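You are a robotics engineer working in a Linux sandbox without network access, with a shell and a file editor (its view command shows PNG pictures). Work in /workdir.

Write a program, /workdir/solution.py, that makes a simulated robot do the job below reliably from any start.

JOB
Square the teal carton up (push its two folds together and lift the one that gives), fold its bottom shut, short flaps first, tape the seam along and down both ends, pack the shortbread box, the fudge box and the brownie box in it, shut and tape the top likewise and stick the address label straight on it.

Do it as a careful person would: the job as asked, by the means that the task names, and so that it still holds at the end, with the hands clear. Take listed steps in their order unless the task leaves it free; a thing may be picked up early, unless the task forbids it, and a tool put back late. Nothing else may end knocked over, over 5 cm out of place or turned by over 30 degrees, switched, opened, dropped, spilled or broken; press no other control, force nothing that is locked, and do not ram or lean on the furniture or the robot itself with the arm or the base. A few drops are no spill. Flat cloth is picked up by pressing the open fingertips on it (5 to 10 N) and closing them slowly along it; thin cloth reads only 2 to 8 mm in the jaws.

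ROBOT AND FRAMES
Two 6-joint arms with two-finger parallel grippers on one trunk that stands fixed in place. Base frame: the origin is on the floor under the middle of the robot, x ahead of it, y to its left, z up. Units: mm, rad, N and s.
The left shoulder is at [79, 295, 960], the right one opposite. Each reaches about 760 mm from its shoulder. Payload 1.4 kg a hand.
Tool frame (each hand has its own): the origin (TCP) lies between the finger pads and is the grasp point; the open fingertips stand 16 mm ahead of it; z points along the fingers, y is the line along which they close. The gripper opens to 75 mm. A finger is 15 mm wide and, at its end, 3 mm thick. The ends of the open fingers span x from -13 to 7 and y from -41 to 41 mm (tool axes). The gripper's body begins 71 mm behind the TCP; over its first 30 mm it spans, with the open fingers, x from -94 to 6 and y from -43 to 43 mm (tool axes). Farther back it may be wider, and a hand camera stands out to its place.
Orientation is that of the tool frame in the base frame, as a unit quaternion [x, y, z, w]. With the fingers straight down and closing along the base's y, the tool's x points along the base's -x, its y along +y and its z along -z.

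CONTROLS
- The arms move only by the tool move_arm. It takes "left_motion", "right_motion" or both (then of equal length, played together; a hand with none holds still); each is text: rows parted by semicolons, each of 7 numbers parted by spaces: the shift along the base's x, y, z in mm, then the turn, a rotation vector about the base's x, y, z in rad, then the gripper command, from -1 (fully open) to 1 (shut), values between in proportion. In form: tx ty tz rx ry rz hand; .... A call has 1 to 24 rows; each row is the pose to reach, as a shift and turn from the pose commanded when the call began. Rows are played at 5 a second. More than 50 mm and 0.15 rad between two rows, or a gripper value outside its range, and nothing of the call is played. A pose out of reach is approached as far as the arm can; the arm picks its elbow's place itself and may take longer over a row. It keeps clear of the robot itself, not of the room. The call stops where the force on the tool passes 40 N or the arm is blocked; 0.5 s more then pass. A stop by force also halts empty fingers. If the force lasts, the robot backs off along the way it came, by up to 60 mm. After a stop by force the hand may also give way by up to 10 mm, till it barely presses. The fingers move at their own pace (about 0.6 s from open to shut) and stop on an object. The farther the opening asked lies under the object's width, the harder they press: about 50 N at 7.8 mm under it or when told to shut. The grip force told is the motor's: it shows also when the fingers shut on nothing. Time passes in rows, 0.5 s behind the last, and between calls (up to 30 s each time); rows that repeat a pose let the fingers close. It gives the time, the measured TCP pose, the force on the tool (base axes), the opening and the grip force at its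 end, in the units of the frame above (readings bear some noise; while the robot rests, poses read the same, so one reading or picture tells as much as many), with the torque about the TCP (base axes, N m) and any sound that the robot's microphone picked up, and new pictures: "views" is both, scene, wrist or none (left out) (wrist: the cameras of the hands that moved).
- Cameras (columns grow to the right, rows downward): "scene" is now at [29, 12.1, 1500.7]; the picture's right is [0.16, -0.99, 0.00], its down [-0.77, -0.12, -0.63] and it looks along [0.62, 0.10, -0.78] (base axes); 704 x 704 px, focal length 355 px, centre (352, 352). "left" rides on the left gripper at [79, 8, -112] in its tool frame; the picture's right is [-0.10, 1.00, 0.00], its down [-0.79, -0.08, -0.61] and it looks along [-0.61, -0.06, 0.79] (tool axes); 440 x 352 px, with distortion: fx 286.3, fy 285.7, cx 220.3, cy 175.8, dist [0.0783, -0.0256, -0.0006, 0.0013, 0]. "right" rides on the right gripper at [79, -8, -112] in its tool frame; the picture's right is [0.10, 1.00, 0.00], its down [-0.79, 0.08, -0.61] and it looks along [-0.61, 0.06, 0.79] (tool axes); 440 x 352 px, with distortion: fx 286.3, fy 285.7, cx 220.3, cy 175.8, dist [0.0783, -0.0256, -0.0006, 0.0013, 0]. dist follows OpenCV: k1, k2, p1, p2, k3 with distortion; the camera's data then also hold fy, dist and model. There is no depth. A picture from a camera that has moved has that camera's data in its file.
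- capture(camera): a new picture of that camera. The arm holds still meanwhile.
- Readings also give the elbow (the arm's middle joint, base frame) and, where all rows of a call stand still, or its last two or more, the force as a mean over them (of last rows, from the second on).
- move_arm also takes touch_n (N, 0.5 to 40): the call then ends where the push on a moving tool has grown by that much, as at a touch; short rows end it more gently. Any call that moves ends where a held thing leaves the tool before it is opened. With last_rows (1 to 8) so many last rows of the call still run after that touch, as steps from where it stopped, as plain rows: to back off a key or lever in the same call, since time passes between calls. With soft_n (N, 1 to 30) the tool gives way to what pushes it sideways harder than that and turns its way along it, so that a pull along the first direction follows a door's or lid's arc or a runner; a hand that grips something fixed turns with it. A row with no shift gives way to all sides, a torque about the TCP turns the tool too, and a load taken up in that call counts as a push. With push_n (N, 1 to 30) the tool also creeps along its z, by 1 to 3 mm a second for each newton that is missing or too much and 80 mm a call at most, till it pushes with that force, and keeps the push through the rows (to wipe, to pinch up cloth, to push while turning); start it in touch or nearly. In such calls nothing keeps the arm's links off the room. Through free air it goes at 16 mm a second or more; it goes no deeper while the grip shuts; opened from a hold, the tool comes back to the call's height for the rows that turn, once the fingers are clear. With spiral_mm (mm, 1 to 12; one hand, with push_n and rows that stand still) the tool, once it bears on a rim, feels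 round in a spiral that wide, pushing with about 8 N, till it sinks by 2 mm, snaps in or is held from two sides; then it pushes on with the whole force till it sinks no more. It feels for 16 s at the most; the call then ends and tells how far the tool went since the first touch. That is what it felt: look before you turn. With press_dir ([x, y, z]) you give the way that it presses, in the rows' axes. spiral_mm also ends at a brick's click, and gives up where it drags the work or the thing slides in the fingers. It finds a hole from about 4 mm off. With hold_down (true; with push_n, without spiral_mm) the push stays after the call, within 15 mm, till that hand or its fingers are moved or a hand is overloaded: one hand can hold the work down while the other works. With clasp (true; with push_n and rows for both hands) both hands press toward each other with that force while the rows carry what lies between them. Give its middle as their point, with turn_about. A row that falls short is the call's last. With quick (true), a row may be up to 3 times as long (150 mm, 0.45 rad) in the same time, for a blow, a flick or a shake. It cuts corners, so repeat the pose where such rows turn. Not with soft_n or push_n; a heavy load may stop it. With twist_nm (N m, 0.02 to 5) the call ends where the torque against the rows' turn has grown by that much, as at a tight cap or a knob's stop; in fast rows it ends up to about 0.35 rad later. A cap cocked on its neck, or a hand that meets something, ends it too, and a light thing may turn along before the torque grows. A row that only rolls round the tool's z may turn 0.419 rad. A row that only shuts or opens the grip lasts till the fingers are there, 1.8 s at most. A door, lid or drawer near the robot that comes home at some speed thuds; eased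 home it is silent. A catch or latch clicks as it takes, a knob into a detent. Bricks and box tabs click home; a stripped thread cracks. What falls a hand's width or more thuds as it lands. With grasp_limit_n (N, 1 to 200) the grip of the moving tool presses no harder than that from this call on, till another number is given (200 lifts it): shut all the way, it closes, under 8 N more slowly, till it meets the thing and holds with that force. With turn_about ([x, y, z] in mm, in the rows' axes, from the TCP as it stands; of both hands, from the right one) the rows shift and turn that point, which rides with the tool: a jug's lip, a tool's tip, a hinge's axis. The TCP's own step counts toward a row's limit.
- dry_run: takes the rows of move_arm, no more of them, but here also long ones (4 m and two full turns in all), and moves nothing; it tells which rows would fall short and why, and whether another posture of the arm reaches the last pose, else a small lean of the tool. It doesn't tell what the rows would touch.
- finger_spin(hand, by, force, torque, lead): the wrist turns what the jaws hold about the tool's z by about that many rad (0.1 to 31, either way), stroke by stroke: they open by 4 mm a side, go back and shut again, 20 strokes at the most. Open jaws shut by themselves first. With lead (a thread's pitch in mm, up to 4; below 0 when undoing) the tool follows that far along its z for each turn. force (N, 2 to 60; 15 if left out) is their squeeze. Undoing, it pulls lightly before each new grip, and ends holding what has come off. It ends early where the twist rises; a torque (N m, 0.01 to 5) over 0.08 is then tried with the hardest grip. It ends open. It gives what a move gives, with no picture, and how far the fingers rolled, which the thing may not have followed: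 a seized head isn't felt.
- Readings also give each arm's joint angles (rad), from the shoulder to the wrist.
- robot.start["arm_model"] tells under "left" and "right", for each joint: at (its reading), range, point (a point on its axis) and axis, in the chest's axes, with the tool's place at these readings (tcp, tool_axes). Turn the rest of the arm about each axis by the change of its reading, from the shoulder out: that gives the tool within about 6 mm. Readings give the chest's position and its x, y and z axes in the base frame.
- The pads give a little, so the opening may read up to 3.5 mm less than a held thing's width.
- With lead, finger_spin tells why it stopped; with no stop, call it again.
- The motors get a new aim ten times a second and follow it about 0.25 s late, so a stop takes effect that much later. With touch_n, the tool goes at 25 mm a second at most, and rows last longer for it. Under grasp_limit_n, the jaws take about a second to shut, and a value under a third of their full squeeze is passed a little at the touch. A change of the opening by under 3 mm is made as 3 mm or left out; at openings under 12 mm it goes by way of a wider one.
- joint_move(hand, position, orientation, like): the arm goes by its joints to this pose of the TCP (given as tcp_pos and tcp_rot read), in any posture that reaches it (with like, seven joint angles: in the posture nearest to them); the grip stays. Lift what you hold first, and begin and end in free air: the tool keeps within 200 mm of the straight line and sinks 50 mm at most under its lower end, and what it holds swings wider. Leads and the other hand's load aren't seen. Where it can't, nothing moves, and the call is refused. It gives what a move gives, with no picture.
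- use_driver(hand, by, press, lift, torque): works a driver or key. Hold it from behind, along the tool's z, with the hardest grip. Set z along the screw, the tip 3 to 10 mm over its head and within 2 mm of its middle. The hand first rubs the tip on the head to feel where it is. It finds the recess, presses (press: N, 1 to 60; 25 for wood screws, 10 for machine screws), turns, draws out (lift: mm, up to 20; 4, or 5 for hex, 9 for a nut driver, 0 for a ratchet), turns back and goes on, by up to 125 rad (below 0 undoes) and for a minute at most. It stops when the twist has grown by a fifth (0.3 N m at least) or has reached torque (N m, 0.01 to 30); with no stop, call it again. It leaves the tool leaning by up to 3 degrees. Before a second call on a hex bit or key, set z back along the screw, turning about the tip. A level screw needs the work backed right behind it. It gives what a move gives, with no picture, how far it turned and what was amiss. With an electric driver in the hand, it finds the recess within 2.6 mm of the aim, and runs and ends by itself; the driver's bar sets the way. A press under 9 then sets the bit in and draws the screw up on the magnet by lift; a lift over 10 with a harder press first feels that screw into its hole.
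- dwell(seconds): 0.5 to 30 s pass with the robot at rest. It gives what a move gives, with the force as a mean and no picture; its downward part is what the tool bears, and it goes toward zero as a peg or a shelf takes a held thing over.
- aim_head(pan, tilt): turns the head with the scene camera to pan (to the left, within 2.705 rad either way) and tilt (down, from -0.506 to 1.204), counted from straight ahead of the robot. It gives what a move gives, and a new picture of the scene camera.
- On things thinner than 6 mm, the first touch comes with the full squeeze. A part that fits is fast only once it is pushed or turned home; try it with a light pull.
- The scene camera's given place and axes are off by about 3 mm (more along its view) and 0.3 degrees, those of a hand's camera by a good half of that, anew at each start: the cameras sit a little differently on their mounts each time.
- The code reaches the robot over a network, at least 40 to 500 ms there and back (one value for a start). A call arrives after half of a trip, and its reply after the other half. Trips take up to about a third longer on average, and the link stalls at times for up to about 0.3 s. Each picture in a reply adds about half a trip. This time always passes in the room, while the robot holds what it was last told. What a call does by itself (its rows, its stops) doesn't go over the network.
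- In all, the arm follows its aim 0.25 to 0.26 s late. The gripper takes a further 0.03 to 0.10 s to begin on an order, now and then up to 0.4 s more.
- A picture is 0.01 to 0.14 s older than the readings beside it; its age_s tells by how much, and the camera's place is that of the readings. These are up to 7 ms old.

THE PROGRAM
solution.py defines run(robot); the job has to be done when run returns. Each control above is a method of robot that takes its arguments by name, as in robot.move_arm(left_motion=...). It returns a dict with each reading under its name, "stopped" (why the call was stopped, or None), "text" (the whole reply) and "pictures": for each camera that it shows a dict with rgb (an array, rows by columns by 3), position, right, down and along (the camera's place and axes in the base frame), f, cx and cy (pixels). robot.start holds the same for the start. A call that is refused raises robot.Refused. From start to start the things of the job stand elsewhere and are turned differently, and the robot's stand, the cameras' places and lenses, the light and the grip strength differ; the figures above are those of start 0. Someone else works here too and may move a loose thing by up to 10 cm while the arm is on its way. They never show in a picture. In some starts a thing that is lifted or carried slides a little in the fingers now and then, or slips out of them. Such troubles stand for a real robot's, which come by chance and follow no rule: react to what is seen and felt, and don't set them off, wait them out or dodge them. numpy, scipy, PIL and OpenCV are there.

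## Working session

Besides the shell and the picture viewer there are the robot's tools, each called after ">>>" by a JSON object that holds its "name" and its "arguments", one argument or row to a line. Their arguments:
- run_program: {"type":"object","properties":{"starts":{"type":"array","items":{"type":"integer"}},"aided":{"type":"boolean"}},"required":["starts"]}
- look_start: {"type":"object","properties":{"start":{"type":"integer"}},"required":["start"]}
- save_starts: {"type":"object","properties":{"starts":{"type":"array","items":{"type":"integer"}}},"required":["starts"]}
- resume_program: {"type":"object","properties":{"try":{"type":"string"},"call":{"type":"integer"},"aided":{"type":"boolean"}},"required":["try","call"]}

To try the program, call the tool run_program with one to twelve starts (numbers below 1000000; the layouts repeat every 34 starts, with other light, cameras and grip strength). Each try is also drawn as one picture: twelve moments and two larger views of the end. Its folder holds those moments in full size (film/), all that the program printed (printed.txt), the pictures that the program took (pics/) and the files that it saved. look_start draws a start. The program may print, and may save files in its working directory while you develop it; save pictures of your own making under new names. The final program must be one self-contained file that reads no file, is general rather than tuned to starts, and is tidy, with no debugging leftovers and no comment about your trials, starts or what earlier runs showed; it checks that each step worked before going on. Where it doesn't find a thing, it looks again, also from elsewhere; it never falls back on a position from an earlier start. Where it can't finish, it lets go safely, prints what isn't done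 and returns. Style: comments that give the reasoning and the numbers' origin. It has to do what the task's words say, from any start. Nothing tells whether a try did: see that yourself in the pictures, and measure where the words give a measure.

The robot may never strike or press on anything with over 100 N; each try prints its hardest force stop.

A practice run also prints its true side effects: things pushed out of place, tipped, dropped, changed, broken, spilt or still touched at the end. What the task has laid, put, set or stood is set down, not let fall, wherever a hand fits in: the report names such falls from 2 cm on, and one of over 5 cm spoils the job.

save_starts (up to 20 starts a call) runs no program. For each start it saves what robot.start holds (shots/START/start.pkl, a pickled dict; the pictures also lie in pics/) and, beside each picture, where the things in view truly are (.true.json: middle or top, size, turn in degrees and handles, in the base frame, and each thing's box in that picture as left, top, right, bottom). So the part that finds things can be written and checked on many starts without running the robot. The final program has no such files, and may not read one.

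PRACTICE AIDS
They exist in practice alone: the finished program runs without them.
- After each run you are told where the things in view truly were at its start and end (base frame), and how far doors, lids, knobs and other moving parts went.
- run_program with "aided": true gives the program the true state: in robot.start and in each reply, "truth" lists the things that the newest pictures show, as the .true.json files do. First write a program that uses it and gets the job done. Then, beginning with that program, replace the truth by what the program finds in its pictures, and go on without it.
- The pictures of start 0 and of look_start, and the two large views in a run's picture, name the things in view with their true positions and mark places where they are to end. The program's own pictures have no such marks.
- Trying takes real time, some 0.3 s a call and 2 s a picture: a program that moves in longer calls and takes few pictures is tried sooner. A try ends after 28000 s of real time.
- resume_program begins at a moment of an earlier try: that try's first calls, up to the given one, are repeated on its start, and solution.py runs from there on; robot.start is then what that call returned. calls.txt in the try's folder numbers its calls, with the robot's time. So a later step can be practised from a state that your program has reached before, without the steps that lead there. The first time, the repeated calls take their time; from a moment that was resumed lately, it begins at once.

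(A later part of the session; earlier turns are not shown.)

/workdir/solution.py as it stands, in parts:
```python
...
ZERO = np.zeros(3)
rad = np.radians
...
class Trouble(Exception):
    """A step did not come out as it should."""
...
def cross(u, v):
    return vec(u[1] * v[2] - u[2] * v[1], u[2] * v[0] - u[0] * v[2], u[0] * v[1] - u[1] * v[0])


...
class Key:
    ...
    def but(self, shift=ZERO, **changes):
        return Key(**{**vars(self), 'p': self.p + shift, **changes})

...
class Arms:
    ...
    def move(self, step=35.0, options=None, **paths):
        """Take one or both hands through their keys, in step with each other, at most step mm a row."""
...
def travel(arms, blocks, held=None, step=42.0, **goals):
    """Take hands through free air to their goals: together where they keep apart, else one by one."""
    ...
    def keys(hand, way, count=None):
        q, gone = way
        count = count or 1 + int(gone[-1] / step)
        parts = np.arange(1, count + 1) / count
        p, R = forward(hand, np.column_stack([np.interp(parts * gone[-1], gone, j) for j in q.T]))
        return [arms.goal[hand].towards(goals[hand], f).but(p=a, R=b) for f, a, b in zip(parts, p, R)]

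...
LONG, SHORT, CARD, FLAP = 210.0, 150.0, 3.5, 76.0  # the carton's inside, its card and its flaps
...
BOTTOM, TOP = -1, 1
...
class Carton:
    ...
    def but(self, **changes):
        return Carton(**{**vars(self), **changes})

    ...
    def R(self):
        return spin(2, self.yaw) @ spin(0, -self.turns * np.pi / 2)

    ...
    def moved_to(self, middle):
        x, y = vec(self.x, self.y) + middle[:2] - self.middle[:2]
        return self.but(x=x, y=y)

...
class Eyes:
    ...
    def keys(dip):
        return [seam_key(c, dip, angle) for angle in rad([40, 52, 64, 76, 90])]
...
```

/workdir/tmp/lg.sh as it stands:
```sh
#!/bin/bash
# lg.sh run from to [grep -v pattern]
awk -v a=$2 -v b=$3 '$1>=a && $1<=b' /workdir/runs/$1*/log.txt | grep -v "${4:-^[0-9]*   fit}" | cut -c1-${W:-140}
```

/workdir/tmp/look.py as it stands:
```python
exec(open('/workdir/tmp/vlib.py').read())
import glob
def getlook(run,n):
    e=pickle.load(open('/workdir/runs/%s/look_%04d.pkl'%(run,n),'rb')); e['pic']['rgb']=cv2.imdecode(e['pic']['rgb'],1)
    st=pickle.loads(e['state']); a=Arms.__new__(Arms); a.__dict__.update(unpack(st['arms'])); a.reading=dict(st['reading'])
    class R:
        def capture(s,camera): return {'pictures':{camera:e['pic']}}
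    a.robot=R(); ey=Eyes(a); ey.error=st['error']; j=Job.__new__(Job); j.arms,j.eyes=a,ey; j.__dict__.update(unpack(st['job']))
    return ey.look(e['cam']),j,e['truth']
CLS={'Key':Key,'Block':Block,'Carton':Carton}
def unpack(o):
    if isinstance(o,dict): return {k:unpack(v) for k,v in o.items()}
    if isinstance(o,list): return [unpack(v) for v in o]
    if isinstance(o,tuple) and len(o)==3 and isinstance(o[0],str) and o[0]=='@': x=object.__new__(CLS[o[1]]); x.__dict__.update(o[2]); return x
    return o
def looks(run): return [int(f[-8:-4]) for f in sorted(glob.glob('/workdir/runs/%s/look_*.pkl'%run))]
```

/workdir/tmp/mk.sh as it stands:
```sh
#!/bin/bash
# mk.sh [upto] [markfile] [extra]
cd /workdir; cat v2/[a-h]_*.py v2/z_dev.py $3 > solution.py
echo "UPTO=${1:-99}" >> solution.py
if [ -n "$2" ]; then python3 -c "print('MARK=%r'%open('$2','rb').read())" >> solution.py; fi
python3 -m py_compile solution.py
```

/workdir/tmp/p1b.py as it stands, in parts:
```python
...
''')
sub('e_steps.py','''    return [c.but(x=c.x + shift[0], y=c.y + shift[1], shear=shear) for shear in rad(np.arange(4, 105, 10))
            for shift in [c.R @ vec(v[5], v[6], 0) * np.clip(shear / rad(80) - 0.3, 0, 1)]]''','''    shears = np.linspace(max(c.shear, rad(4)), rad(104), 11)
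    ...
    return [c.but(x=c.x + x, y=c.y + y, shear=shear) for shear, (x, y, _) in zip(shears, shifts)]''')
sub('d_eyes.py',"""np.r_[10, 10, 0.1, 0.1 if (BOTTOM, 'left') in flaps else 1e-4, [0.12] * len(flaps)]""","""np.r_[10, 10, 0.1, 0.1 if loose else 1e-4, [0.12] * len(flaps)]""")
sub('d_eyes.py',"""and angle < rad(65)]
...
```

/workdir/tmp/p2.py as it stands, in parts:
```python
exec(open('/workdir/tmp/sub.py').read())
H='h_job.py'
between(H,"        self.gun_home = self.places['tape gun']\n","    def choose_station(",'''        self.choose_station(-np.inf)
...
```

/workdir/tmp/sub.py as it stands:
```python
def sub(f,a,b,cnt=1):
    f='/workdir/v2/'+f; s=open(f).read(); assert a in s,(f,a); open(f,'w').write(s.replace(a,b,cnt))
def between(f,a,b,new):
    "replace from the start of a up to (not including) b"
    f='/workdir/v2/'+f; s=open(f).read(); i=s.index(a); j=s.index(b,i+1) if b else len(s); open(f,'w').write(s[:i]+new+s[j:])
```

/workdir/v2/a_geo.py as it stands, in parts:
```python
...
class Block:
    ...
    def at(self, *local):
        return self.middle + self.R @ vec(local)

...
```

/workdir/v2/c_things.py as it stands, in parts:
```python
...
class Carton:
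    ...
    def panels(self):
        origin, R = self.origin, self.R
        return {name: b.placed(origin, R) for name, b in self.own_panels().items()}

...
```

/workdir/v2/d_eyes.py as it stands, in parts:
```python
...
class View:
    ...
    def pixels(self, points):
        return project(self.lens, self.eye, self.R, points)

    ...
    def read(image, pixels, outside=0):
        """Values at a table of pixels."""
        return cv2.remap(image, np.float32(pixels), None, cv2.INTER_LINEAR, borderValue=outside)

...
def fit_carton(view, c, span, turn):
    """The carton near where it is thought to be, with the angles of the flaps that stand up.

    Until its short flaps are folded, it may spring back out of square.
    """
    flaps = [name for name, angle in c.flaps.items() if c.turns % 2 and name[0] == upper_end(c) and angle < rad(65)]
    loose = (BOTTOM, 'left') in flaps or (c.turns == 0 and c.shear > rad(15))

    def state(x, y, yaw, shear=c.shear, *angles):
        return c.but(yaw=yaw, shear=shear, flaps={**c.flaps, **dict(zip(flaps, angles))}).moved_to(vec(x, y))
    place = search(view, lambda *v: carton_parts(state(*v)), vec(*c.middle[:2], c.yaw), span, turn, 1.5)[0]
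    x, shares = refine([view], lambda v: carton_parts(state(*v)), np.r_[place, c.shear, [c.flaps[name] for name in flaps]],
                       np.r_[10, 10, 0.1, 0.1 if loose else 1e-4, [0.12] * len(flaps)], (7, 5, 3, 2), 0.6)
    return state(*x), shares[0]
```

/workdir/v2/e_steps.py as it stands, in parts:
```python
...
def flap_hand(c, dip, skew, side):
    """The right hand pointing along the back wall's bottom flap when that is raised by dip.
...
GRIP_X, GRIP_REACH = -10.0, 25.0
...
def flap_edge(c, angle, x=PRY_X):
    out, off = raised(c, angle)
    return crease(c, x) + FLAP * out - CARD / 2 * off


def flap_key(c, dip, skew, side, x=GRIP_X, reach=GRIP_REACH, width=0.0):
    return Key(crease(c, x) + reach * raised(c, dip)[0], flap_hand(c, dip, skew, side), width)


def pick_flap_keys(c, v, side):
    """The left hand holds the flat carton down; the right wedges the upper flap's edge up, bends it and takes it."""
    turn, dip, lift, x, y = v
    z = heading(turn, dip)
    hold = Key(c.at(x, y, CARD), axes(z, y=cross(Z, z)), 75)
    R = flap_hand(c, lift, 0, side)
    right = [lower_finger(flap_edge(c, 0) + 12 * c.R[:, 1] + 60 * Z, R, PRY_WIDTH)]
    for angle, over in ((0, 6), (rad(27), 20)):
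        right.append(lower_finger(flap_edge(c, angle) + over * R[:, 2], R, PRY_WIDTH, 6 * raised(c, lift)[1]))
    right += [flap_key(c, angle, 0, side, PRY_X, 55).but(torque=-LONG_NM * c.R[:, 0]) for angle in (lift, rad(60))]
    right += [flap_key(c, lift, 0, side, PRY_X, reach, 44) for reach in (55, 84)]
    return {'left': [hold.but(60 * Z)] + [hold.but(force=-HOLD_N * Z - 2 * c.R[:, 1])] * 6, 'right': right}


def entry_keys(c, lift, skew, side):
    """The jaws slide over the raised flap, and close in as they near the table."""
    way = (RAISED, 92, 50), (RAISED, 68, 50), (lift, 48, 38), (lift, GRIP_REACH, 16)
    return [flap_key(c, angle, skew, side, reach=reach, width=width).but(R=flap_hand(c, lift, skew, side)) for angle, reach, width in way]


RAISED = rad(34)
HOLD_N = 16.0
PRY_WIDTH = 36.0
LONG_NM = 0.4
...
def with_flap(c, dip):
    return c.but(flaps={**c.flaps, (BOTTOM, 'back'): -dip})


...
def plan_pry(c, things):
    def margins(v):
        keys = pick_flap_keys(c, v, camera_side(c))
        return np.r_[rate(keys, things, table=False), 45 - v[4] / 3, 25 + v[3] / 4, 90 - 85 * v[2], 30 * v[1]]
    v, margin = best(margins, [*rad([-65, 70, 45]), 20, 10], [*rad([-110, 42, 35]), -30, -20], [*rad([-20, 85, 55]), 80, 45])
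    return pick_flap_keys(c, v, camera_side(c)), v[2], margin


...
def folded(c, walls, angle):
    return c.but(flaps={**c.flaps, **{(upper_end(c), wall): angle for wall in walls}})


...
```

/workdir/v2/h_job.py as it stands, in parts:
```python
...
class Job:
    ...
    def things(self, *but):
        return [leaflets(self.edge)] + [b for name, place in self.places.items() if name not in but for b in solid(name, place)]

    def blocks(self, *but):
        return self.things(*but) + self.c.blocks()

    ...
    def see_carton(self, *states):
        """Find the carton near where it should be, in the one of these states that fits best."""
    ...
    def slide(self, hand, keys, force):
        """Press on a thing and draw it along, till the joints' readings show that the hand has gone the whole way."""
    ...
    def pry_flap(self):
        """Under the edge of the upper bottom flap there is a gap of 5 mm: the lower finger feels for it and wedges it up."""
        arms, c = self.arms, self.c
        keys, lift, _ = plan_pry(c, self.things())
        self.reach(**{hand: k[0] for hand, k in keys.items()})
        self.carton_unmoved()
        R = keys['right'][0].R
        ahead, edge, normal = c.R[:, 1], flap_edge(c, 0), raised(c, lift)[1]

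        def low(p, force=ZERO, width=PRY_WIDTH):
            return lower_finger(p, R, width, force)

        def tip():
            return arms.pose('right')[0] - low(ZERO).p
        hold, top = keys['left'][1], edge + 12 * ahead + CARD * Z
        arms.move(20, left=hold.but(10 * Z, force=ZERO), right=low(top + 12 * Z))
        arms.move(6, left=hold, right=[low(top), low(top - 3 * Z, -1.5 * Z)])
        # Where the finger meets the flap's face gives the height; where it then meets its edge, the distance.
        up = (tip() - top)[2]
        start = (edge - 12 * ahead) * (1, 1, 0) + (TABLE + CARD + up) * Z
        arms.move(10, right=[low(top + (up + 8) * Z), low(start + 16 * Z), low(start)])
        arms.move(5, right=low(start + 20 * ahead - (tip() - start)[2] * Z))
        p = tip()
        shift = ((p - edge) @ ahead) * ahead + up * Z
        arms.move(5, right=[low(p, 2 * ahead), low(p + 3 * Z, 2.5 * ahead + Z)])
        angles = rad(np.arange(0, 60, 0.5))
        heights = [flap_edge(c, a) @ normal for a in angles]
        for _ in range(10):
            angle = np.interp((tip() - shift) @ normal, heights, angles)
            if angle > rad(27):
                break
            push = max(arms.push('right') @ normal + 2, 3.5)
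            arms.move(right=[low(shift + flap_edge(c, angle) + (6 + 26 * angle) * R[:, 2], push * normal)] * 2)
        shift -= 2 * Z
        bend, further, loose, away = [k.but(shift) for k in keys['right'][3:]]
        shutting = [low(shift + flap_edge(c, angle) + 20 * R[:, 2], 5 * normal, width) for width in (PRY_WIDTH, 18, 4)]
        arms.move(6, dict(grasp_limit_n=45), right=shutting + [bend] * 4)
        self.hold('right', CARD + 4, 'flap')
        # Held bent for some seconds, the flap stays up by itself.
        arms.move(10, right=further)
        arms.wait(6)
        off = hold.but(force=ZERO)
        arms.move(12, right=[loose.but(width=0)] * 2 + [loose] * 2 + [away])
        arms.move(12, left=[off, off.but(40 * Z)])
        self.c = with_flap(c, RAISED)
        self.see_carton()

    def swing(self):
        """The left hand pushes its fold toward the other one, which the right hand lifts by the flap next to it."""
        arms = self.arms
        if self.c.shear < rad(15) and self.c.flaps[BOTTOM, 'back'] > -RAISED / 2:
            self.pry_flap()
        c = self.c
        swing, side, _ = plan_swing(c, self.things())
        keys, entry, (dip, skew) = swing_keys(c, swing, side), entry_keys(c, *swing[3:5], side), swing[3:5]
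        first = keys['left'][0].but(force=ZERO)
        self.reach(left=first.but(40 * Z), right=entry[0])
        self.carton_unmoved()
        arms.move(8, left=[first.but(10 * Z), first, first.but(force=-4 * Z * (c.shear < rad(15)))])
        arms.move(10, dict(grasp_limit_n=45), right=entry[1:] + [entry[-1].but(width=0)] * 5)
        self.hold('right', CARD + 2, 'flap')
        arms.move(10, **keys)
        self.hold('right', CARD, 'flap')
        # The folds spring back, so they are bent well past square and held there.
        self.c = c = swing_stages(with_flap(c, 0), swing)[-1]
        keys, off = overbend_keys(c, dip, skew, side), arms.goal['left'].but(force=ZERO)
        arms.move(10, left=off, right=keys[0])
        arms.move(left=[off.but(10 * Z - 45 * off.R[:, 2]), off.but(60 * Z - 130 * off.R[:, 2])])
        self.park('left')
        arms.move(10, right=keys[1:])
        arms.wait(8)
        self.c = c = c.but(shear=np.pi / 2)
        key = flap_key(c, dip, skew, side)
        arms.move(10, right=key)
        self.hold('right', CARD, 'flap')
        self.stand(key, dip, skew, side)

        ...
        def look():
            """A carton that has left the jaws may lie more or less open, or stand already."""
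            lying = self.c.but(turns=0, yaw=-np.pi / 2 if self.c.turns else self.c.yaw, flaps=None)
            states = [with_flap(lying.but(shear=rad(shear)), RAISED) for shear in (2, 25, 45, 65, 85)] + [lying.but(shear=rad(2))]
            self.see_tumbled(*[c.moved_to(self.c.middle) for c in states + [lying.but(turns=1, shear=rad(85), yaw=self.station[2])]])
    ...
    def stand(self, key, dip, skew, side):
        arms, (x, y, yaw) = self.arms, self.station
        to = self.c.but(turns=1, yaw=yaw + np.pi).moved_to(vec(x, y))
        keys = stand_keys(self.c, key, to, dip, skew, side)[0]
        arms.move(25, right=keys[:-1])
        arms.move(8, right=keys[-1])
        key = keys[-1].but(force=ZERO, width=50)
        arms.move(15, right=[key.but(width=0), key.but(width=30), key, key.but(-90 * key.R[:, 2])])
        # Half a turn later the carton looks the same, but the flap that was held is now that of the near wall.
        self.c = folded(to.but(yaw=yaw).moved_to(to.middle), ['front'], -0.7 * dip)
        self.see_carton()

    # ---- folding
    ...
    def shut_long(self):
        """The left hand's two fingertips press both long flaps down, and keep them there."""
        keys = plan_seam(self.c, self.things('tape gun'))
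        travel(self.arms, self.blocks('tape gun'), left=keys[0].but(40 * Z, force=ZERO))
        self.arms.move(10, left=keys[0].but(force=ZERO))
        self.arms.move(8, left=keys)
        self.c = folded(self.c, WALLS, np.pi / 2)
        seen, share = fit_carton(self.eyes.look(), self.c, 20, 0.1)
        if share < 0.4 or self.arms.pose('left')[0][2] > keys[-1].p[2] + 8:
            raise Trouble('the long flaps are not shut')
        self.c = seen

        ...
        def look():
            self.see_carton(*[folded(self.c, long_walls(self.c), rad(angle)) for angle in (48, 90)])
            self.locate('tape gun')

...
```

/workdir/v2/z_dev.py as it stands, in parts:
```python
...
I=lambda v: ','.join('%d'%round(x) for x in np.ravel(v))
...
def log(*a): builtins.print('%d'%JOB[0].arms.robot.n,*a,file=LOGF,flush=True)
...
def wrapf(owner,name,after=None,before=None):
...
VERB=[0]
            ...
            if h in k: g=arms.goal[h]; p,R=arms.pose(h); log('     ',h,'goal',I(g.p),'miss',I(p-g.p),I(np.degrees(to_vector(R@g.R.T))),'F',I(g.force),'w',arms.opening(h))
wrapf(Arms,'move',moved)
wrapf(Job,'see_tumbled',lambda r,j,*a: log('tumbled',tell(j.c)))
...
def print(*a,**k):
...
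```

View /workdir/tmp/s.png

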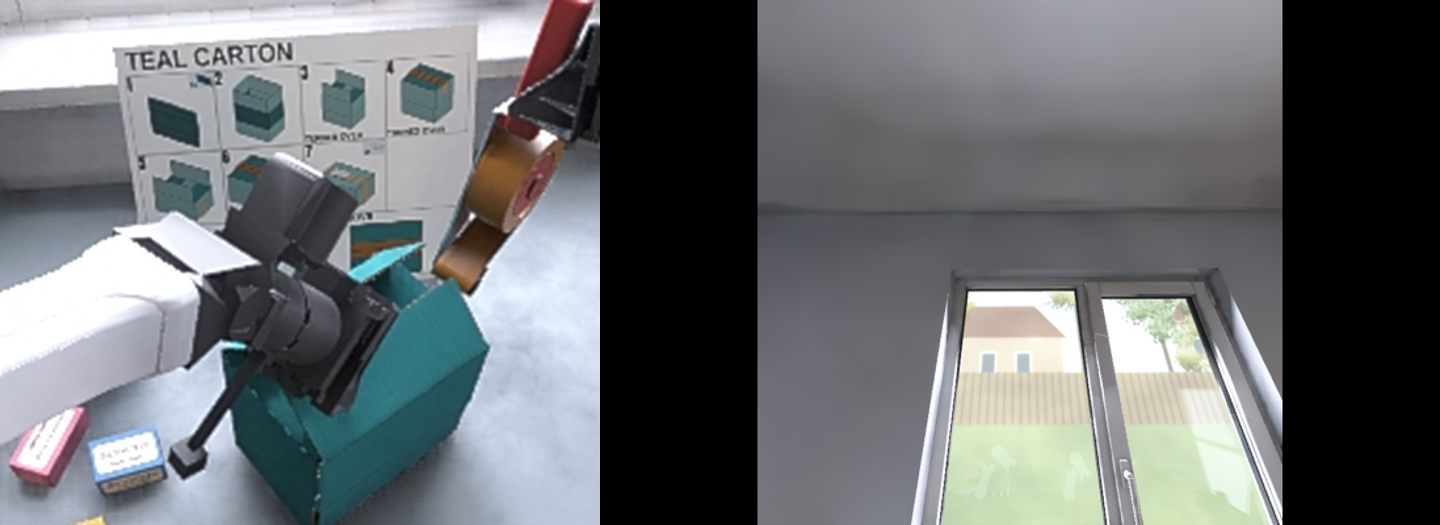

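```bash
cd /workdir; W=125 tmp/lg.sh 086_start13 163 260 "hold\|   [lr] " | cut -c1-125; echo; W=125 tmp/lg.sh 086_start1 116 190 "XXX" | cut -c1-125
```

```text
163   carton 30 0.98 442,-217 y-90 t0 s2 f0,0,0,0 true 448,-219 y-90 t0 s2 f0,0,0,0
163 ===== 2 square the carton up 393.6
163 SWING
163 PRY_FLAP
163    plan_pry 27,61,17,23,23,76,21,41,18,15,28
166   carton 12 1.00 442,-217 y-90 t0 s2 f0,0,0,0 true 449,-219 y-90 t0 s2 f0,0,0,0
184   carton 30 0.77 462,-215 y-83 t0 s2 f0,0,-34,0 true 468,-216 y-83 t0 s2 f0,0,-34,0
184    plan_swing ('-80,83,34,50,-23', '40,25,47,26,103,47,76,45,29,87,32,26,40,58,99,19,75,50')
187   carton 12 1.00 462,-214 y-83 t0 s2 f0,0,-34,0 true 469,-216 y-83 t0 s2 f0,0,-20,0
197 STAND
203   carton 30 0.46 464,-135 y-47 t1 s82 f-32,0,2,7 true 473,-137 y-48 t1 s82 f-32,0,2,7
203   carton 140 0.28 487,-109 y-72 t1 s94 f-33,0,5,0 true 465,-122 y-72 t1 s94 f-33,0,5,0
203 PRINT trying again: the carton does not look as it should
203 LET_GO
204   carton 90 0.12 543,-182 y-72 t0 s2 f0,0,-34,0 true 559,-165 y-72 t0 s2 f0,0,-34,0
204   carton 90 0.40 548,-155 y-51 t0 s33 f0,0,-34,0 true 576,-143 y-51 t0 s33 f0,0,-34,0
204   carton 90 0.36 536,-153 y-54 t0 s44 f0,0,-34,0 true 568,-138 y-54 t0 s44 f0,0,-34,0
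204   carton 90 0.22 511,-111 y-117 t0 s68 f0,0,-34,0 true 523,-119 y-117 t0 s68 f0,0,-34,0
204   carton 90 0.31 545,-159 y-123 t0 s86 f0,0,-34,0 true 533,-98 y-123 t0 s86 f0,0,-34,0
204   carton 90 0.18 521,-189 y-69 t0 s2 f0,0,0,0 true 563,-164 y-69 t0 s2 f0,0,0,0
204   carton 90 0.43 466,-135 y-45 t1 s81 f-6,-2,2,5 true 473,-138 y-46 t1 s81 f-6,-2,2,5
210   carton 30 0.89 463,-130 y-51 t1 s76 f-15,-4,3,5 true 467,-127 y-50 t1 s76 f-15,-4,3,5
210 tumbled 463,-130 y-51 t1 s76 f-15,-4,3,5
210 ===== 3 fold the bottom 522.2
210 CENTRE
210 BEND left
210    plan_bend ('right', '44,103,228,30,113,33')
212   carton 12 0.81 463,-129 y-50 t1 s76 f-15,-3,3,5 true 468,-130 y-51 t1 s78 f-25,0,0,0
222   carton 30 0.89 462,-132 y-53 t1 s77 f-15,24,3,4 true 466,-130 y-53 t1 s77 f-15,24,3,4
222 BEND right
222    plan_bend ('right', '52,104,232,31,112,28')
224   carton 12 0.83 463,-132 y-53 t1 s77 f-15,23,3,4 true 467,-132 y-53 t1 s78 f-25,25,0,0
234   carton 30 0.80 465,-130 y-54 t1 s77 f-16,23,1,26 true 469,-129 y-54 t1 s77 f-16,23,1,26
234 CENTRE
234 FOLD_SHORT
234    plan_short 33,99,160,17,84,51,108,159,23,82,21,58,53
237   carton 12 0.83 465,-129 y-55 t1 s79 f-16,23,2,26 true 469,-131 y-55 t1 s80 f-25,25,-2,23
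254   carton 30 0.68 489,-146 y-45 t1 s90 f-16,90,3,90 true 495,-149 y-46 t1 s90 f-16,90,3,90
254 CENTRE
256   carton 12 0.73 490,-148 y-46 t1 s90 f-16,90,3,90 true 493,-148 y-45 t1 s87 f-25,97,-1,73

116   carton 30 0.99 466,-207 y-81 t0 s2 f0,0,0,0 true 469,-206 y-81 t0 s2 f0,0,0,0
116 ===== 2 square the carton up 308.6
116 SWING
116 PRY_FLAP
116    plan_pry 35,33,21,22,26,65,30,44,18,15,23
119   carton 12 1.00 466,-206 y-81 t0 s2 f0,0,0,0 true 469,-206 y-81 t0 s2 f0,0,0,0
129   hold flap 4.1
136   carton 30 0.76 482,-206 y-75 t0 s2 f0,0,-34,0 true 484,-205 y-75 t0 s2 f0,0,-34,0
136    plan_swing ('-75,77,29,50,-23', '78,41,40,29,101,49,80,46,30,87,46,25,43,58,96,62,75,50')
139   carton 12 0.95 481,-205 y-75 t0 s2 f0,0,-34,0 true 484,-205 y-75 t0 s2 f0,0,-13,0
141   hold flap 0.6
141 PRINT trying again: the flap is not in the jaws
141 LET_GO
146   carton 90 0.76 480,-200 y-75 t0 s2 f0,0,-34,0 true 482,-199 y-75 t0 s2 f0,0,-34,0
146   carton 90 0.77 481,-201 y-75 t0 s1 f0,0,-34,0 true 482,-199 y-75 t0 s1 f0,0,-34,0
146   carton 90 0.31 480,-182 y-76 t0 s44 f0,0,-34,0 true 476,-179 y-76 t0 s44 f0,0,-34,0
146   carton 90 0.37 474,-158 y-76 t0 s69 f0,0,-34,0 true 470,-154 y-76 t0 s69 f0,0,-34,0
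146   carton 90 0.28 470,-140 y-75 t0 s83 f0,0,-34,0 true 465,-136 y-75 t0 s83 f0,0,-34,0
146   carton 90 0.85 482,-201 y-75 t0 s2 f0,0,0,0 true 483,-199 y-75 t0 s2 f0,0,0,0
146   carton 90 0.26 423,-140 y-74 t1 s87 f3,0,1,5 true 388,-145 y-74 t1 s87 f3,0,1,5
152   carton 30 0.85 482,-201 y-74 t0 s2 f0,0,0,0 true 482,-200 y-75 t0 s2 f0,0,0,0
152 tumbled 482,-201 y-74 t0 s2 f0,0,0,0
152 SWING
152 PRY_FLAP
152    plan_pry 33,33,23,21,30,60,30,45,18,17,24
155   carton 12 1.00 480,-201 y-75 t0 s2 f0,0,0,0 true 482,-200 y-75 t0 s2 f0,0,-13,0
164   hold flap 2.6
171   carton 30 0.99 485,-203 y-74 t0 s2 f0,0,-34,0 true 488,-202 y-74 t0 s2 f0,0,-34,0
171    plan_swing ('-73,77,29,50,-21', '82,40,39,30,100,49,80,48,32,87,50,24,44,59,96,59,75,50')
174   carton 12 1.00 485,-202 y-74 t0 s2 f0,0,-34,0 true 487,-202 y-74 t0 s2 f0,0,-33,0
176   hold flap 2.9
178   hold flap 2.6
184   hold flap 2.6
184 STAND
190   carton 30 0.85 478,-125 y-51 t1 s88 f-33,-2,0,2 true 479,-121 y-51 t1 s88 f-33,-2,0,2
190 ===== 3 fold the bottom 529.0
190 CENTRE
190 BEND left
190    plan_bend ('right', '48,106,228,36,114,33')
131   carton 12 1.00 369,-277 y-90 t0 s2 f0,0,0,0 true 375,-280 y-90 t0 s2 f0,0,0,0
131 calib 367,-280 y-90 t0 s2 f0,0,0,0 true 375,-280 y-90 t0 s2 f0,0,0,0 100,99,100,72,99,98,100,98,100,99,100,100,100,100,10
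132   carton 30 1.00 368,-278 y-90 t0 s2 f0,0,0,0 true 375,-280 y-90 t0 s2 f0,0,0,0
132 ===== 1 make room 301.2
132 RELAY fudge box
132    plan_relay (56, 'right', -1, [2.76, -0.1, 0.0, 0.0], '234,-520,756')
134   fit right 20 400,-41,-17 1.00 1.00
134 again right fudge box 400,-41,-17 true 404,-41,756,-17,0
136   hold fudge box 46.9
137   hold fudge box 46.9
139   hold fudge box 46.9
141 again right fudge box 231,-519,-100 true 239,-519,756,-99,0
143   carton 30 1.00 368,-278 y-90 t0 s2 f0,0,0,0 true 375,-280 y-90 t0 s2 f0,0,0,0
143 RELAY brownie box
143    plan_relay (27, 'right', -1, [-6.29, -0.69, 0.38, 0.08], '254,-20,758')
145   fit right 20 555,-170,-90 0.90 0.74
145 again right brownie box 555,-170,-90 true 560,-170,758,-90,0
147   hold brownie box 52.6
148   hold brownie box 52.6
151   hold brownie box 51.5
153 again right brownie box 252,-20,139 true 260,-22,758,139,0
156   carton 30 1.00 368,-278 y-90 t0 s2 f0,0,0,0 true 375,-280 y-90 t0 s2 f0,0,0,0
156 SLIDE_FLAT
158   carton 12 1.00 368,-278 y-90 t0 s2 f0,0,0,0 true 375,-280 y-90 t0 s2 f0,0,0,0
163   carton 30 0.98 442,-217 y-90 t0 s2 f0,0,0,0 true 448,-219 y-90 t0 s2 f0,0,0,0
163 ===== 2 square the carton up 393.6
163 SWING
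163 PRY_FLAP
163    plan_pry 27,61,17,23,23,76,21,41,18,15,28
166   carton 12 1.00 442,-217 y-90 t0 s2 f0,0,0,0 true 449,-219 y-90 t0 s2 f0,0,0,0
177   hold flap 4.8
184   carton 30 0.77 462,-215 y-83 t0 s2 f0,0,-34,0 true 468,-216 y-83 t0 s2 f0,0,-34,0
184    plan_swing ('-80,83,34,50,-23', '40,25,47,26,103,47,76,45,29,87,32,26,40,58,99,19,75,50')
187   carton 12 1.00 462,-214 y-83 t0 s2 f0,0,-34,0 true 469,-216 y-83 t0 s2 f0,0,-20,0
189   hold flap 2.9
```

```bash
cd /workdir; python3 - <<'E'
exec(open('/workdir/tmp/sub.py').read())
sub('z_dev.py',"""wrapf(Arms,'move',moved)""","""        if VERB[0]>1:
            arms.robot.capture(camera='scene'); log('        true',*['%s:%s/%d'%(n[12:16]+n.split()[-2][:1],I(t['centre']),t.get('now',t.get('yaw'))) for n,t in sorted(TRUTH.items()) if n in ('teal carton','teal carton back bottom flap','teal carton front bottom flap','teal carton front top flap','teal carton back top flap','carton leaflet')])
wrapf(Arms,'move',moved)""")
E
cat > tmp/x1.py <<'E'
def prelude(job): VERB[0]=2
E
tmp/mk.sh 3 runs/086_start1/mark_2.pkl tmp/x1.py
```

```text
(no output)
```

>>> {"name": "resume_program", "arguments": {
  "try": "086_start1",
  "call": 116,
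  "aided": true
}}

```text
start 1: the program ran to its end; ended at 440 s after 70 calls; force stops 0; side effects: none; picture: runs/087_start1/film.png
truly, at the start (base frame, mm): teal carton middle [386.0, -149.0, 742.0], turned -85.0 degrees; shortbread box middle [458.0, 19.0, 759.0], turned 18.0 degrees; teal carton inside top [341.0, -153.0, 818.0], turned -85.0 degrees; fudge box middle [426.0, 113.0, 756.0], turned -13.0 degrees; brownie box middle [663.0, -52.0, 758.0], turned 94.0 degrees; address label middle [589.0, 118.0, 815.0], turned -94.0 degrees; teal carton back wall middle [398.0, -298.0, 751.0], turned to 178.0 degrees (shut 90.0, open 0.0); teal carton back bottom flap middle [310.0, -306.0, 751.0], turned to 0.0 degrees (shut 90.0, open 0.0); teal carton front bottom flap middle [297.0, -156.0, 742.0], turned to 0.0 degrees (shut 90.0, open 0.0); teal carton left wall middle [383.0, -119.0, 748.0], turned to 2.0 degrees (shut 90.0, open 0.0); teal carton left bottom flap middle [299.0, -126.0, 748.0], turned to 0.0 degrees (shut 90.0, open 0.0); teal carton back top flap middle [487.0, -291.0, 751.0], turned to 0.0 degrees (shut 90.0, open 0.0); teal carton front top flap middle [474.0, -141.0, 742.0], turned to 0.0 degrees (shut 90.0, open 0.0); teal carton left top flap middle [468.0, -112.0, 748.0], turned to 0.0 degrees (shut 90.0, open 0.0); peppermint stick middle [401.0, 308.0, 772.0], turned 0.0 degrees; swirl lollipop middle [448.0, 308.0, 779.0], turned -90.0 degrees
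truly, at the end (base frame, mm): teal carton middle [562.0, -89.0, 866.0], turned 121.0 degrees; shortbread box middle [336.0, 71.0, 759.0], turned 101.0 degrees; teal carton inside top [496.0, -129.0, 911.0], turned 121.0 degrees; fudge box middle [426.0, 113.0, 756.0], turned -13.0 degrees; brownie box middle [339.0, 198.0, 758.0], turned 5.0 degrees; address label middle [589.0, 118.0, 815.0], turned -94.0 degrees; red tape gun middle [472.0, -514.0, 769.0], turned 6.0 degrees; swirl lollipop middle [448.0, 368.0, 779.0], turned -90.0 degrees; peppermint stick middle [401.0, 308.0, 772.0], turned 0.0 degrees
truly, parts that move: teal carton back wall turns from 90 (shut) to 0 (open) degrees: 178 at the start, 45 to 178 on the way, 90.5 at the end; teal carton back bottom flap turns from 90 (shut) to 0 (open) degrees: 0 at the start, -44.9 to 0.6 on the way, -25.1 at the end; teal carton front bottom flap turns from 90 (shut) to 0 (open) degrees: 0 at the start, 0 to 0 on the way, 0 at the end; teal carton left wall turns from 90 (shut) to 0 (open) degrees: 2 at the start, 2 to 135 on the way, 89.5 at the end; teal carton left bottom flap turns from 90 (shut) to 0 (open) degrees: 0 at the start, 0 to 0 on the way, 0 at the end; teal carton back top flap turns from 90 (shut) to 0 (open) degrees: 0 at the start, -1.4 to 0 on the way, -0.1 at the end; teal carton front top flap turns from 90 (shut) to 0 (open) degrees: 0 at the start, 0 to 1.8 on the way, 1.4 at the end; teal carton left top flap turns from 90 (shut) to 0 (open) degrees: 0 at the start, 0 to 0 on the way, 0 at the end
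3:185
```

```bash
cd /workdir; W=170 tmp/lg.sh 087_start1 120 165 "left goal" | sed 's/        true//; s/      right//' | cut -c1-170
```

```text
120   carton 12 1.00 466,-206 y-81 t0 s2 f0,0,0,0 true 469,-206 y-81 t0 s2 f0,0,0,0
121  goal 367,-222,776 miss 0,2,1 0,0,0 F 0,0,0 w 36.0
122  t:457,-132,742/-81 backb:393,-294,751/0 backt:569,-265,751/0 fronb:369,-146,742/0 front:544,-117,742/0
123  goal 367,-222,761 miss -2,0,3 0,0,0 F 0,0,-2 w 35.7
124  t:457,-132,742/-81 backb:393,-294,751/0 backt:569,-265,751/0 fronb:369,-146,742/0 front:544,-117,742/0
125  goal 343,-226,755 miss -2,-1,0 0,0,0 F 0,0,0 w 36.0
126  t:457,-132,742/-81 backb:393,-294,751/0 backt:569,-265,751/0 fronb:369,-146,742/0 front:544,-117,742/0
127  goal 363,-223,755 miss -9,-1,-1 0,1,0 F 0,0,0 w 36.0
128  t:457,-132,742/-81 backb:394,-294,751/0 backt:569,-265,751/0 fronb:369,-146,742/0 front:545,-117,742/0
129  goal 354,-224,756 miss 2,1,2 0,-1,0 F 2,0,1 w 36.2
130  t:457,-132,742/-81 backb:394,-294,751/0 backt:569,-265,751/0 fronb:369,-146,742/0 front:545,-117,742/0
131  goal 358,-224,756 miss 1,0,2 0,0,0 F 3,1,3 w 36.2
132  t:457,-132,742/-81 backb:394,-294,751/0 backt:569,-265,751/0 fronb:369,-146,742/0 front:545,-117,742/0
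133  goal 359,-224,758 miss 3,-1,4 0,-1,0 F 5,1,4 w 36.5
134  t:458,-132,742/-80 backb:396,-295,753/-3 backt:571,-265,751/0 fronb:371,-147,742/0 front:546,-117,742/0
135  goal 361,-223,763 miss 6,-3,8 -1,-2,-1 F 6,1,5 w 36.5
136  t:461,-132,742/-79 backb:402,-296,757/-9 backt:576,-263,751/0 fronb:373,-149,742/0 front:548,-116,742/0
137  goal 366,-223,772 miss 6,-5,9 -1,-2,-1 F 6,1,5 w 36.8
138  t:463,-133,742/-78 backb:408,-297,762/-16 backt:580,-261,751/0 fronb:376,-151,742/0 front:550,-115,742/0
139  goal 372,-222,779 miss 6,-7,9 -1,-3,-1 F 7,1,6 w 36.5
140  t:465,-133,742/-77 backb:414,-298,766/-22 backt:584,-259,751/0 fronb:378,-152,742/0 front:551,-113,742/0
141  goal 381,-220,791 miss -6,-10,-1 -3,1,0 F 0,0,0 w 4.1
142  t:467,-132,742/-76 backb:422,-297,773/-35 backt:588,-257,751/0 fronb:380,-153,742/0 front:553,-111,742/0
142   hold flap 4.1
143  goal 388,-219,796 miss -7,-10,1 -3,1,0 F 0,0,0 w 4.1
144  t:467,-132,742/-76 backb:426,-296,778/-44 backt:588,-257,751/0 fronb:380,-153,742/0 front:553,-111,742/0
146  goal 363,-223,813 miss -1,0,2 0,0,0 F 0,0,0 w 43.5
147  t:467,-132,742/-76 backb:419,-298,766/-23 backt:588,-257,751/0 fronb:380,-153,742/0 front:553,-111,742/0
149  t:466,-132,742/-76 backb:418,-298,766/-23 backt:588,-256,751/0 fronb:379,-153,742/0 front:552,-111,742/0
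151  goal 187,-583,1025 miss 1,-1,2 0,0,0 F 0,0,0 w 0.0
152  t:466,-132,742/-76 backb:418,-298,766/-23
153   carton 30 0.89 482,-206 y-76 t0 s2 f0,0,-34,0 true 483,-205 y-76 t0 s2 f0,0,-24,0
153    plan_swing ('-76,73,29,50,-23', '89,40,40,30,99,49,81,46,30,87,46,25,44,58,97,63,75,50')
155  goal 374,-299,802 miss 0,2,0 0,0,0 F 0,0,0 w 50.2
156  t:466,-132,742/-76 backb:418,-298,766/-23 backt:588,-256,751/0 fronb:379,-153,742/0 front:552,-111,742/0
157   carton 12 1.00 481,-205 y-76 t0 s2 f0,0,-34,0 true 484,-205 y-76 t0 s2 f0,0,-24,0
159  t:466,-132,742/-76 backb:418,-298,766/-23 backt:588,-256,751/0 fronb:379,-153,742/0 front:552,-111,742/0
160  goal 432,-285,770 miss 14,1,19 -1,-4,1 F 0,0,0 w 3.2
161  t:490,-123,742/-70 backb:470,-290,778/-44 backt:626,-232,751/0 fronb:407,-153,742/0 front:574,-92,742/0
161   hold flap 3.2
163  goal 412,-201,910 miss 12,2,22 0,-5,0 F -1,3,-1 w 2.9
164  t:526,-209,742/-72 backb:445,-210,921/-44 backt:603,-159,894/0 fronb:441,-236,742/0 front:610,-182,743/1
164   hold flap 2.9
165  goal 412,-201,910 miss 11,2,20 -1,-5,0 F 0,1,-5 w 2.9
```

```bash
cd /workdir; cat > tmp/p3.py <<'E'
exec(open('/workdir/tmp/sub.py').read())
H='h_job.py'; E='e_steps.py'
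sub(E,"[hold.but(force=-HOLD_N * Z - 2 * c.R[:, 1])] * 6","[hold.but(force=-HOLD_N * Z - 5 * c.R[:, 1])] * 6")
sub(H,"""        hold, top = keys['left'][1], edge + 12 * ahead + CARD * Z
""","""
        def against(push):
            \"\"\"The left hand takes up the level part of the right one's push, so that the carton doesn't slide.\"\"\"
            level = -(push @ ahead) * ahead
            return hold.but(force=hold.force + level, torque=cross((edge - hold.p) * (1, 1, 0), level) / 1000)
        hold, top = keys['left'][1].but(force=-HOLD_N * Z), edge + 12 * ahead + CARD * Z
""")
sub(H,"arms.move(6, left=hold, right=[low(top),","arms.move(6, left=against(2 * ahead), right=[low(top),")
sub(H,"arms.move(right=[low(shift + flap_edge(c, angle) + (6 + 26 * angle) * R[:, 2], push * normal)] * 2)","arms.move(left=against(push * normal), right=[low(shift + flap_edge(c, angle) + (6 + 26 * angle) * R[:, 2], push * normal)] * 2)")
sub(H,"arms.move(6, dict(grasp_limit_n=45), right=shutting + [bend] * 4)","arms.move(6, dict(grasp_limit_n=45), left=[against(5 * normal)] * 3 + [hold], right=shutting + [bend] * 4)")
sub(H,"""        self.c = with_flap(c, RAISED)
        self.see_carton()
""","""        self.see_carton(with_flap(c, RAISED), with_flap(c, RAISED / 2))
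        if -self.c.flaps[BOTTOM, 'back'] < ENOUGH:
            raise Trouble('the flap did not stay up')
""")
sub(H,"self.c.flaps[BOTTOM, 'back'] > -RAISED / 2:","-self.c.flaps[BOTTOM, 'back'] < ENOUGH:")
sub(H,"        c, things = arms, c, things","        c, things = arms, c, things") if 0 else None
between(E,"def entry_keys(","HOLD_N = 16.0",'''def entry_keys(c, lift, skew, side):
    """The jaws slide over the raised flap, and close in as they near the table."""
    now = -c.flaps[BOTTOM, 'back']
    way = (now, 92, 50), (now, 68, 50), (0.8 * now + 0.2 * lift, 48, 40), ((now + lift) / 2, GRIP_REACH, 22), (lift, GRIP_REACH, 0)
    return [flap_key(c, angle, skew, side, reach=reach, width=width).but(R=flap_hand(c, lift, skew, side)) for angle, reach, width in way]


RAISED, ENOUGH = rad(34), rad(22)  # how far the flap stays up after prying, and how far it has to for the jaws
''')
sub(H,"right=entry[1:] + [entry[-1].but(width=0)] * 5)","right=entry[1:] + entry[-1:] * 4)")
sub(H,"first.but(force=-4 * Z * (c.shear < rad(15)))","first.but(force=-6 * Z * (c.shear < rad(15)))")
sub(H,"""        c, (x, y, yaw)""","""        c, (x, y, yaw)""") if 0 else None
sub(H,"""        self.c = folded(to.but(yaw=yaw).moved_to(to.middle), ['front'], -0.7 * dip)
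        self.see_carton()
""","""        c = folded(to.but(yaw=yaw), ['front'], -0.55 * dip)
        self.see_carton(*[c.but(shear=rad(shear)).moved_to(to.middle) for shear in (88, 78)])
""")
sub(H,"arms, c = self.arms, self.c\n        keys, lift, _ = plan_pry(c, self.things())","arms, c = self.arms, with_flap(self.c, 0)\n        keys, lift, _ = plan_pry(c, self.things())")
sub('d_eyes.py',"""and angle < rad(65)]
""","""and angle < rad(65)]
    flaps += [(BOTTOM, 'back')] * bool(c.turns == 0 and c.flaps[BOTTOM, 'back'])
""")
sub(H,"""        travel(self.arms, self.blocks('tape gun'), left=keys[0].but(40 * Z, force=ZERO))
""","""        travel(self.arms, self.blocks('tape gun'), left=keys[0].but(40 * Z, force=ZERO))
        fit_carton(self.eyes.look('left'), self.c, 15, 0.05)
""")
E
python3 tmp/p3.py; tmp/mk.sh 5 runs/086_start24/mark_4.pkl tmp/x1.py; cat >> solution.py <<'E'
def prelude(job): pass
wrapf(Job,'shut_long',lambda *a: 1/0,lambda *a: VERB.__setitem__(0,2))
E
```

```text
(no output)
```

>>> {"name": "resume_program", "arguments": {
  "try": "086_start24",
  "call": 230,
  "aided": true
}}

```text
start 24: the program ran to its end; ended at 674 s after 24 calls; force stops 0; side effects: oc carton back is still touched; oc carton back bottom is still touched; oc carton right bottom is still touched; oc gun is still touched; picture: runs/088_start24/film.png
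truly, at the start (base frame, mm): teal carton middle [475.0, -55.0, 742.0], turned -90.0 degrees; shortbread box middle [335.0, 226.0, 759.0], turned 105.0 degrees; teal carton inside top [430.0, -55.0, 818.0], turned -90.0 degrees; fudge box middle [483.0, 241.0, 756.0], turned 157.0 degrees; brownie box middle [641.0, -105.0, 758.0], turned -86.0 degrees; address label middle [593.0, 195.0, 815.0], turned -90.0 degrees; teal carton back bottom flap middle [386.0, -205.0, 751.0], turned to 0.0 degrees (shut 90.0, open 0.0); teal carton front bottom flap middle [386.0, -55.0, 742.0], turned to 0.0 degrees (shut 90.0, open 0.0); teal carton left bottom flap middle [390.0, -25.0, 748.0], turned to 0.0 degrees (shut 90.0, open 0.0); teal carton back wall middle [475.0, -205.0, 751.0], turned to 178.0 degrees (shut 90.0, open 0.0); swirl lollipop middle [448.0, 408.0, 779.0], turned -90.0 degrees; peppermint stick middle [401.0, 408.0, 772.0], turned 0.0 degrees; teal carton left wall middle [475.0, -25.0, 748.0], turned to 2.0 degrees (shut 90.0, open 0.0); teal carton back top flap middle [564.0, -205.0, 751.0], turned to 0.0 degrees (shut 90.0, open 0.0); green-dotted tree biscuit middle [555.0, 386.0, 783.0], turned 0.0 degrees; label feeder middle [631.0, 195.0, 777.0], turned -90.0 degrees
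truly, at the end (base frame, mm): teal carton middle [545.0, -29.0, 866.0], turned 128.0 degrees; teal carton inside top [484.0, -76.0, 911.0], turned 128.0 degrees; teal carton right bottom flap middle [440.0, -21.0, 913.0], turned to 90.3 degrees (shut 90.0, open 0.0); red tape gun middle [634.0, -290.0, 1004.0], turned 125.0 degrees; teal carton back bottom flap middle [434.0, -109.0, 951.0], turned to 27.4 degrees (shut 90.0, open 0.0); teal carton front bottom flap middle [524.0, -45.0, 945.0], turned to 43.4 degrees (shut 90.0, open 0.0); teal carton left bottom flap middle [525.0, -128.0, 913.0], turned to 90.7 degrees (shut 90.0, open 0.0); teal carton left wall middle [548.0, -159.0, 866.0], turned to 88.4 degrees (shut 90.0, open 0.0); teal carton left top flap middle [548.0, -159.0, 782.0], turned to -0.0 degrees (shut 90.0, open 0.0); carton leaflet middle [789.0, -80.0, 873.0], turned -90.0 degrees
truly, parts that move: teal carton back bottom flap turns from 90 (shut) to 0 (open) degrees: 0 at the start, -57.8 to 75.5 on the way, 27.4 at the end; teal carton front bottom flap turns from 90 (shut) to 0 (open) degrees: 0 at the start, -1.5 to 75.3 on the way, 43.4 at the end; teal carton left bottom flap turns from 90 (shut) to 0 (open) degrees: 0 at the start, 0 to 150.8 on the way, 90.7 at the end; teal carton back wall turns from 90 (shut) to 0 (open) degrees: 178 at the start, 45 to 178 on the way, 91.6 at the end; teal carton left wall turns from 90 (shut) to 0 (open) degrees: 2 at the start, 2 to 135 on the way, 88.4 at the end; teal carton back top flap turns from 90 (shut) to 0 (open) degrees: 0 at the start, -4.6 to 1.4 on the way, -3.3 at the end; teal carton left top flap turns from 90 (shut) to 0 (open) degrees: 0 at the start, 0 to 0 on the way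, -0 at the end; teal carton front top flap turns from 90 (shut) to 0 (open) degrees: 0 at the start, 0 to 2.2 on the way, 1.5 at the end
TROUBLE ZeroDivisionError('division by zero') [('tape', 2380), ('strip', 2376)]
```

```bash
cd /workdir; W=190 tmp/lg.sh 088_start24 243 260 XXX | cut -c1-190; ls runs/088_start24/look*; python3 - <<'E'
exec(open('/workdir/tmp/look.py').read())
ns=looks('088_start24')
from PIL import Image
v,job,T=getlook('088_start24',ns[-2]); print(v.camera)
def dr(v,c):
    im=np.ascontiguousarray(np.uint8(np.clip(v.rgb,0,255))); im=cv2.resize(im,None,fx=1.5,fy=1.5)
    for k,b in c.panels().items():
        if isinstance(k,tuple) and k[0]==BOTTOM and k[1] in('front','back'):
            P=[b.at(x*b.size[0]/2,y*b.size[1]/2,1.75) for x,y in((-1,-1),(1,-1),(1,1),(-1,1))]
            pts=np.vstack([np.linspace(a,b_,12) for a,b_ in zip(P,P[1:]+P[:1])]); ok=(pts-v.eye)@v.R[:,2]>30
            for p in v.pixels(pts[ok]): cv2.circle(im,tuple(np.int32(p*1.5).tolist()),2,(255,255,0),-1)
    return im
c2,s=fit_carton(v,job.c,15,0.05)
Image.fromarray(np.hstack([dr(v,job.c),dr(v,c2)])).save('tmp/s.png')
E
```

```text
245   hold tape gun 21.8
245 SHUT_LONG
246       left goal 426,-81,1009 miss -4,-6,-3 0,0,-1 F 0,0,0 w 74.8
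247         true t:528,-67,866/131 backb:433,-152,945/43 backt:414,-169,778/0 fronb:510,-82,947/37 front:527,-67,778/0
248   carton 15 0.99 469,-126 y-50 t1 s90 f42,90,38,90 true 471,-118 y-49 t1 s90 f44,86,38,91
249       left goal 426,-81,969 miss -1,-9,4 -1,-1,-1 F 0,0,0 w 74.8
250         true t:536,-66,866/130 backb:438,-148,945/43 backt:419,-164,778/0 fronb:515,-84,943/46 front:536,-67,778/1
251       left goal 426,-81,923 miss -31,7,-9 2,6,-3 F 0,0,-14 w 31.8
252         true t:545,-29,866/128 backb:434,-109,951/27 backt:419,-121,778/-3 fronb:524,-45,945/43
253   carton 20 0.45 480,-90 y-43 t1 s90 f90,90,90,90 true 483,-74 y-52 t1 s88 f27,90,43,91
253 PRINT TROUBLE ZeroDivisionError('division by zero') [('tape', 2380), ('strip', 2376)]
253 PRINT
runs/088_start24/look_0232.pkl
runs/088_start24/look_0240.pkl
runs/088_start24/look_0248.pkl
runs/088_start24/look_0253.pkl
left
```

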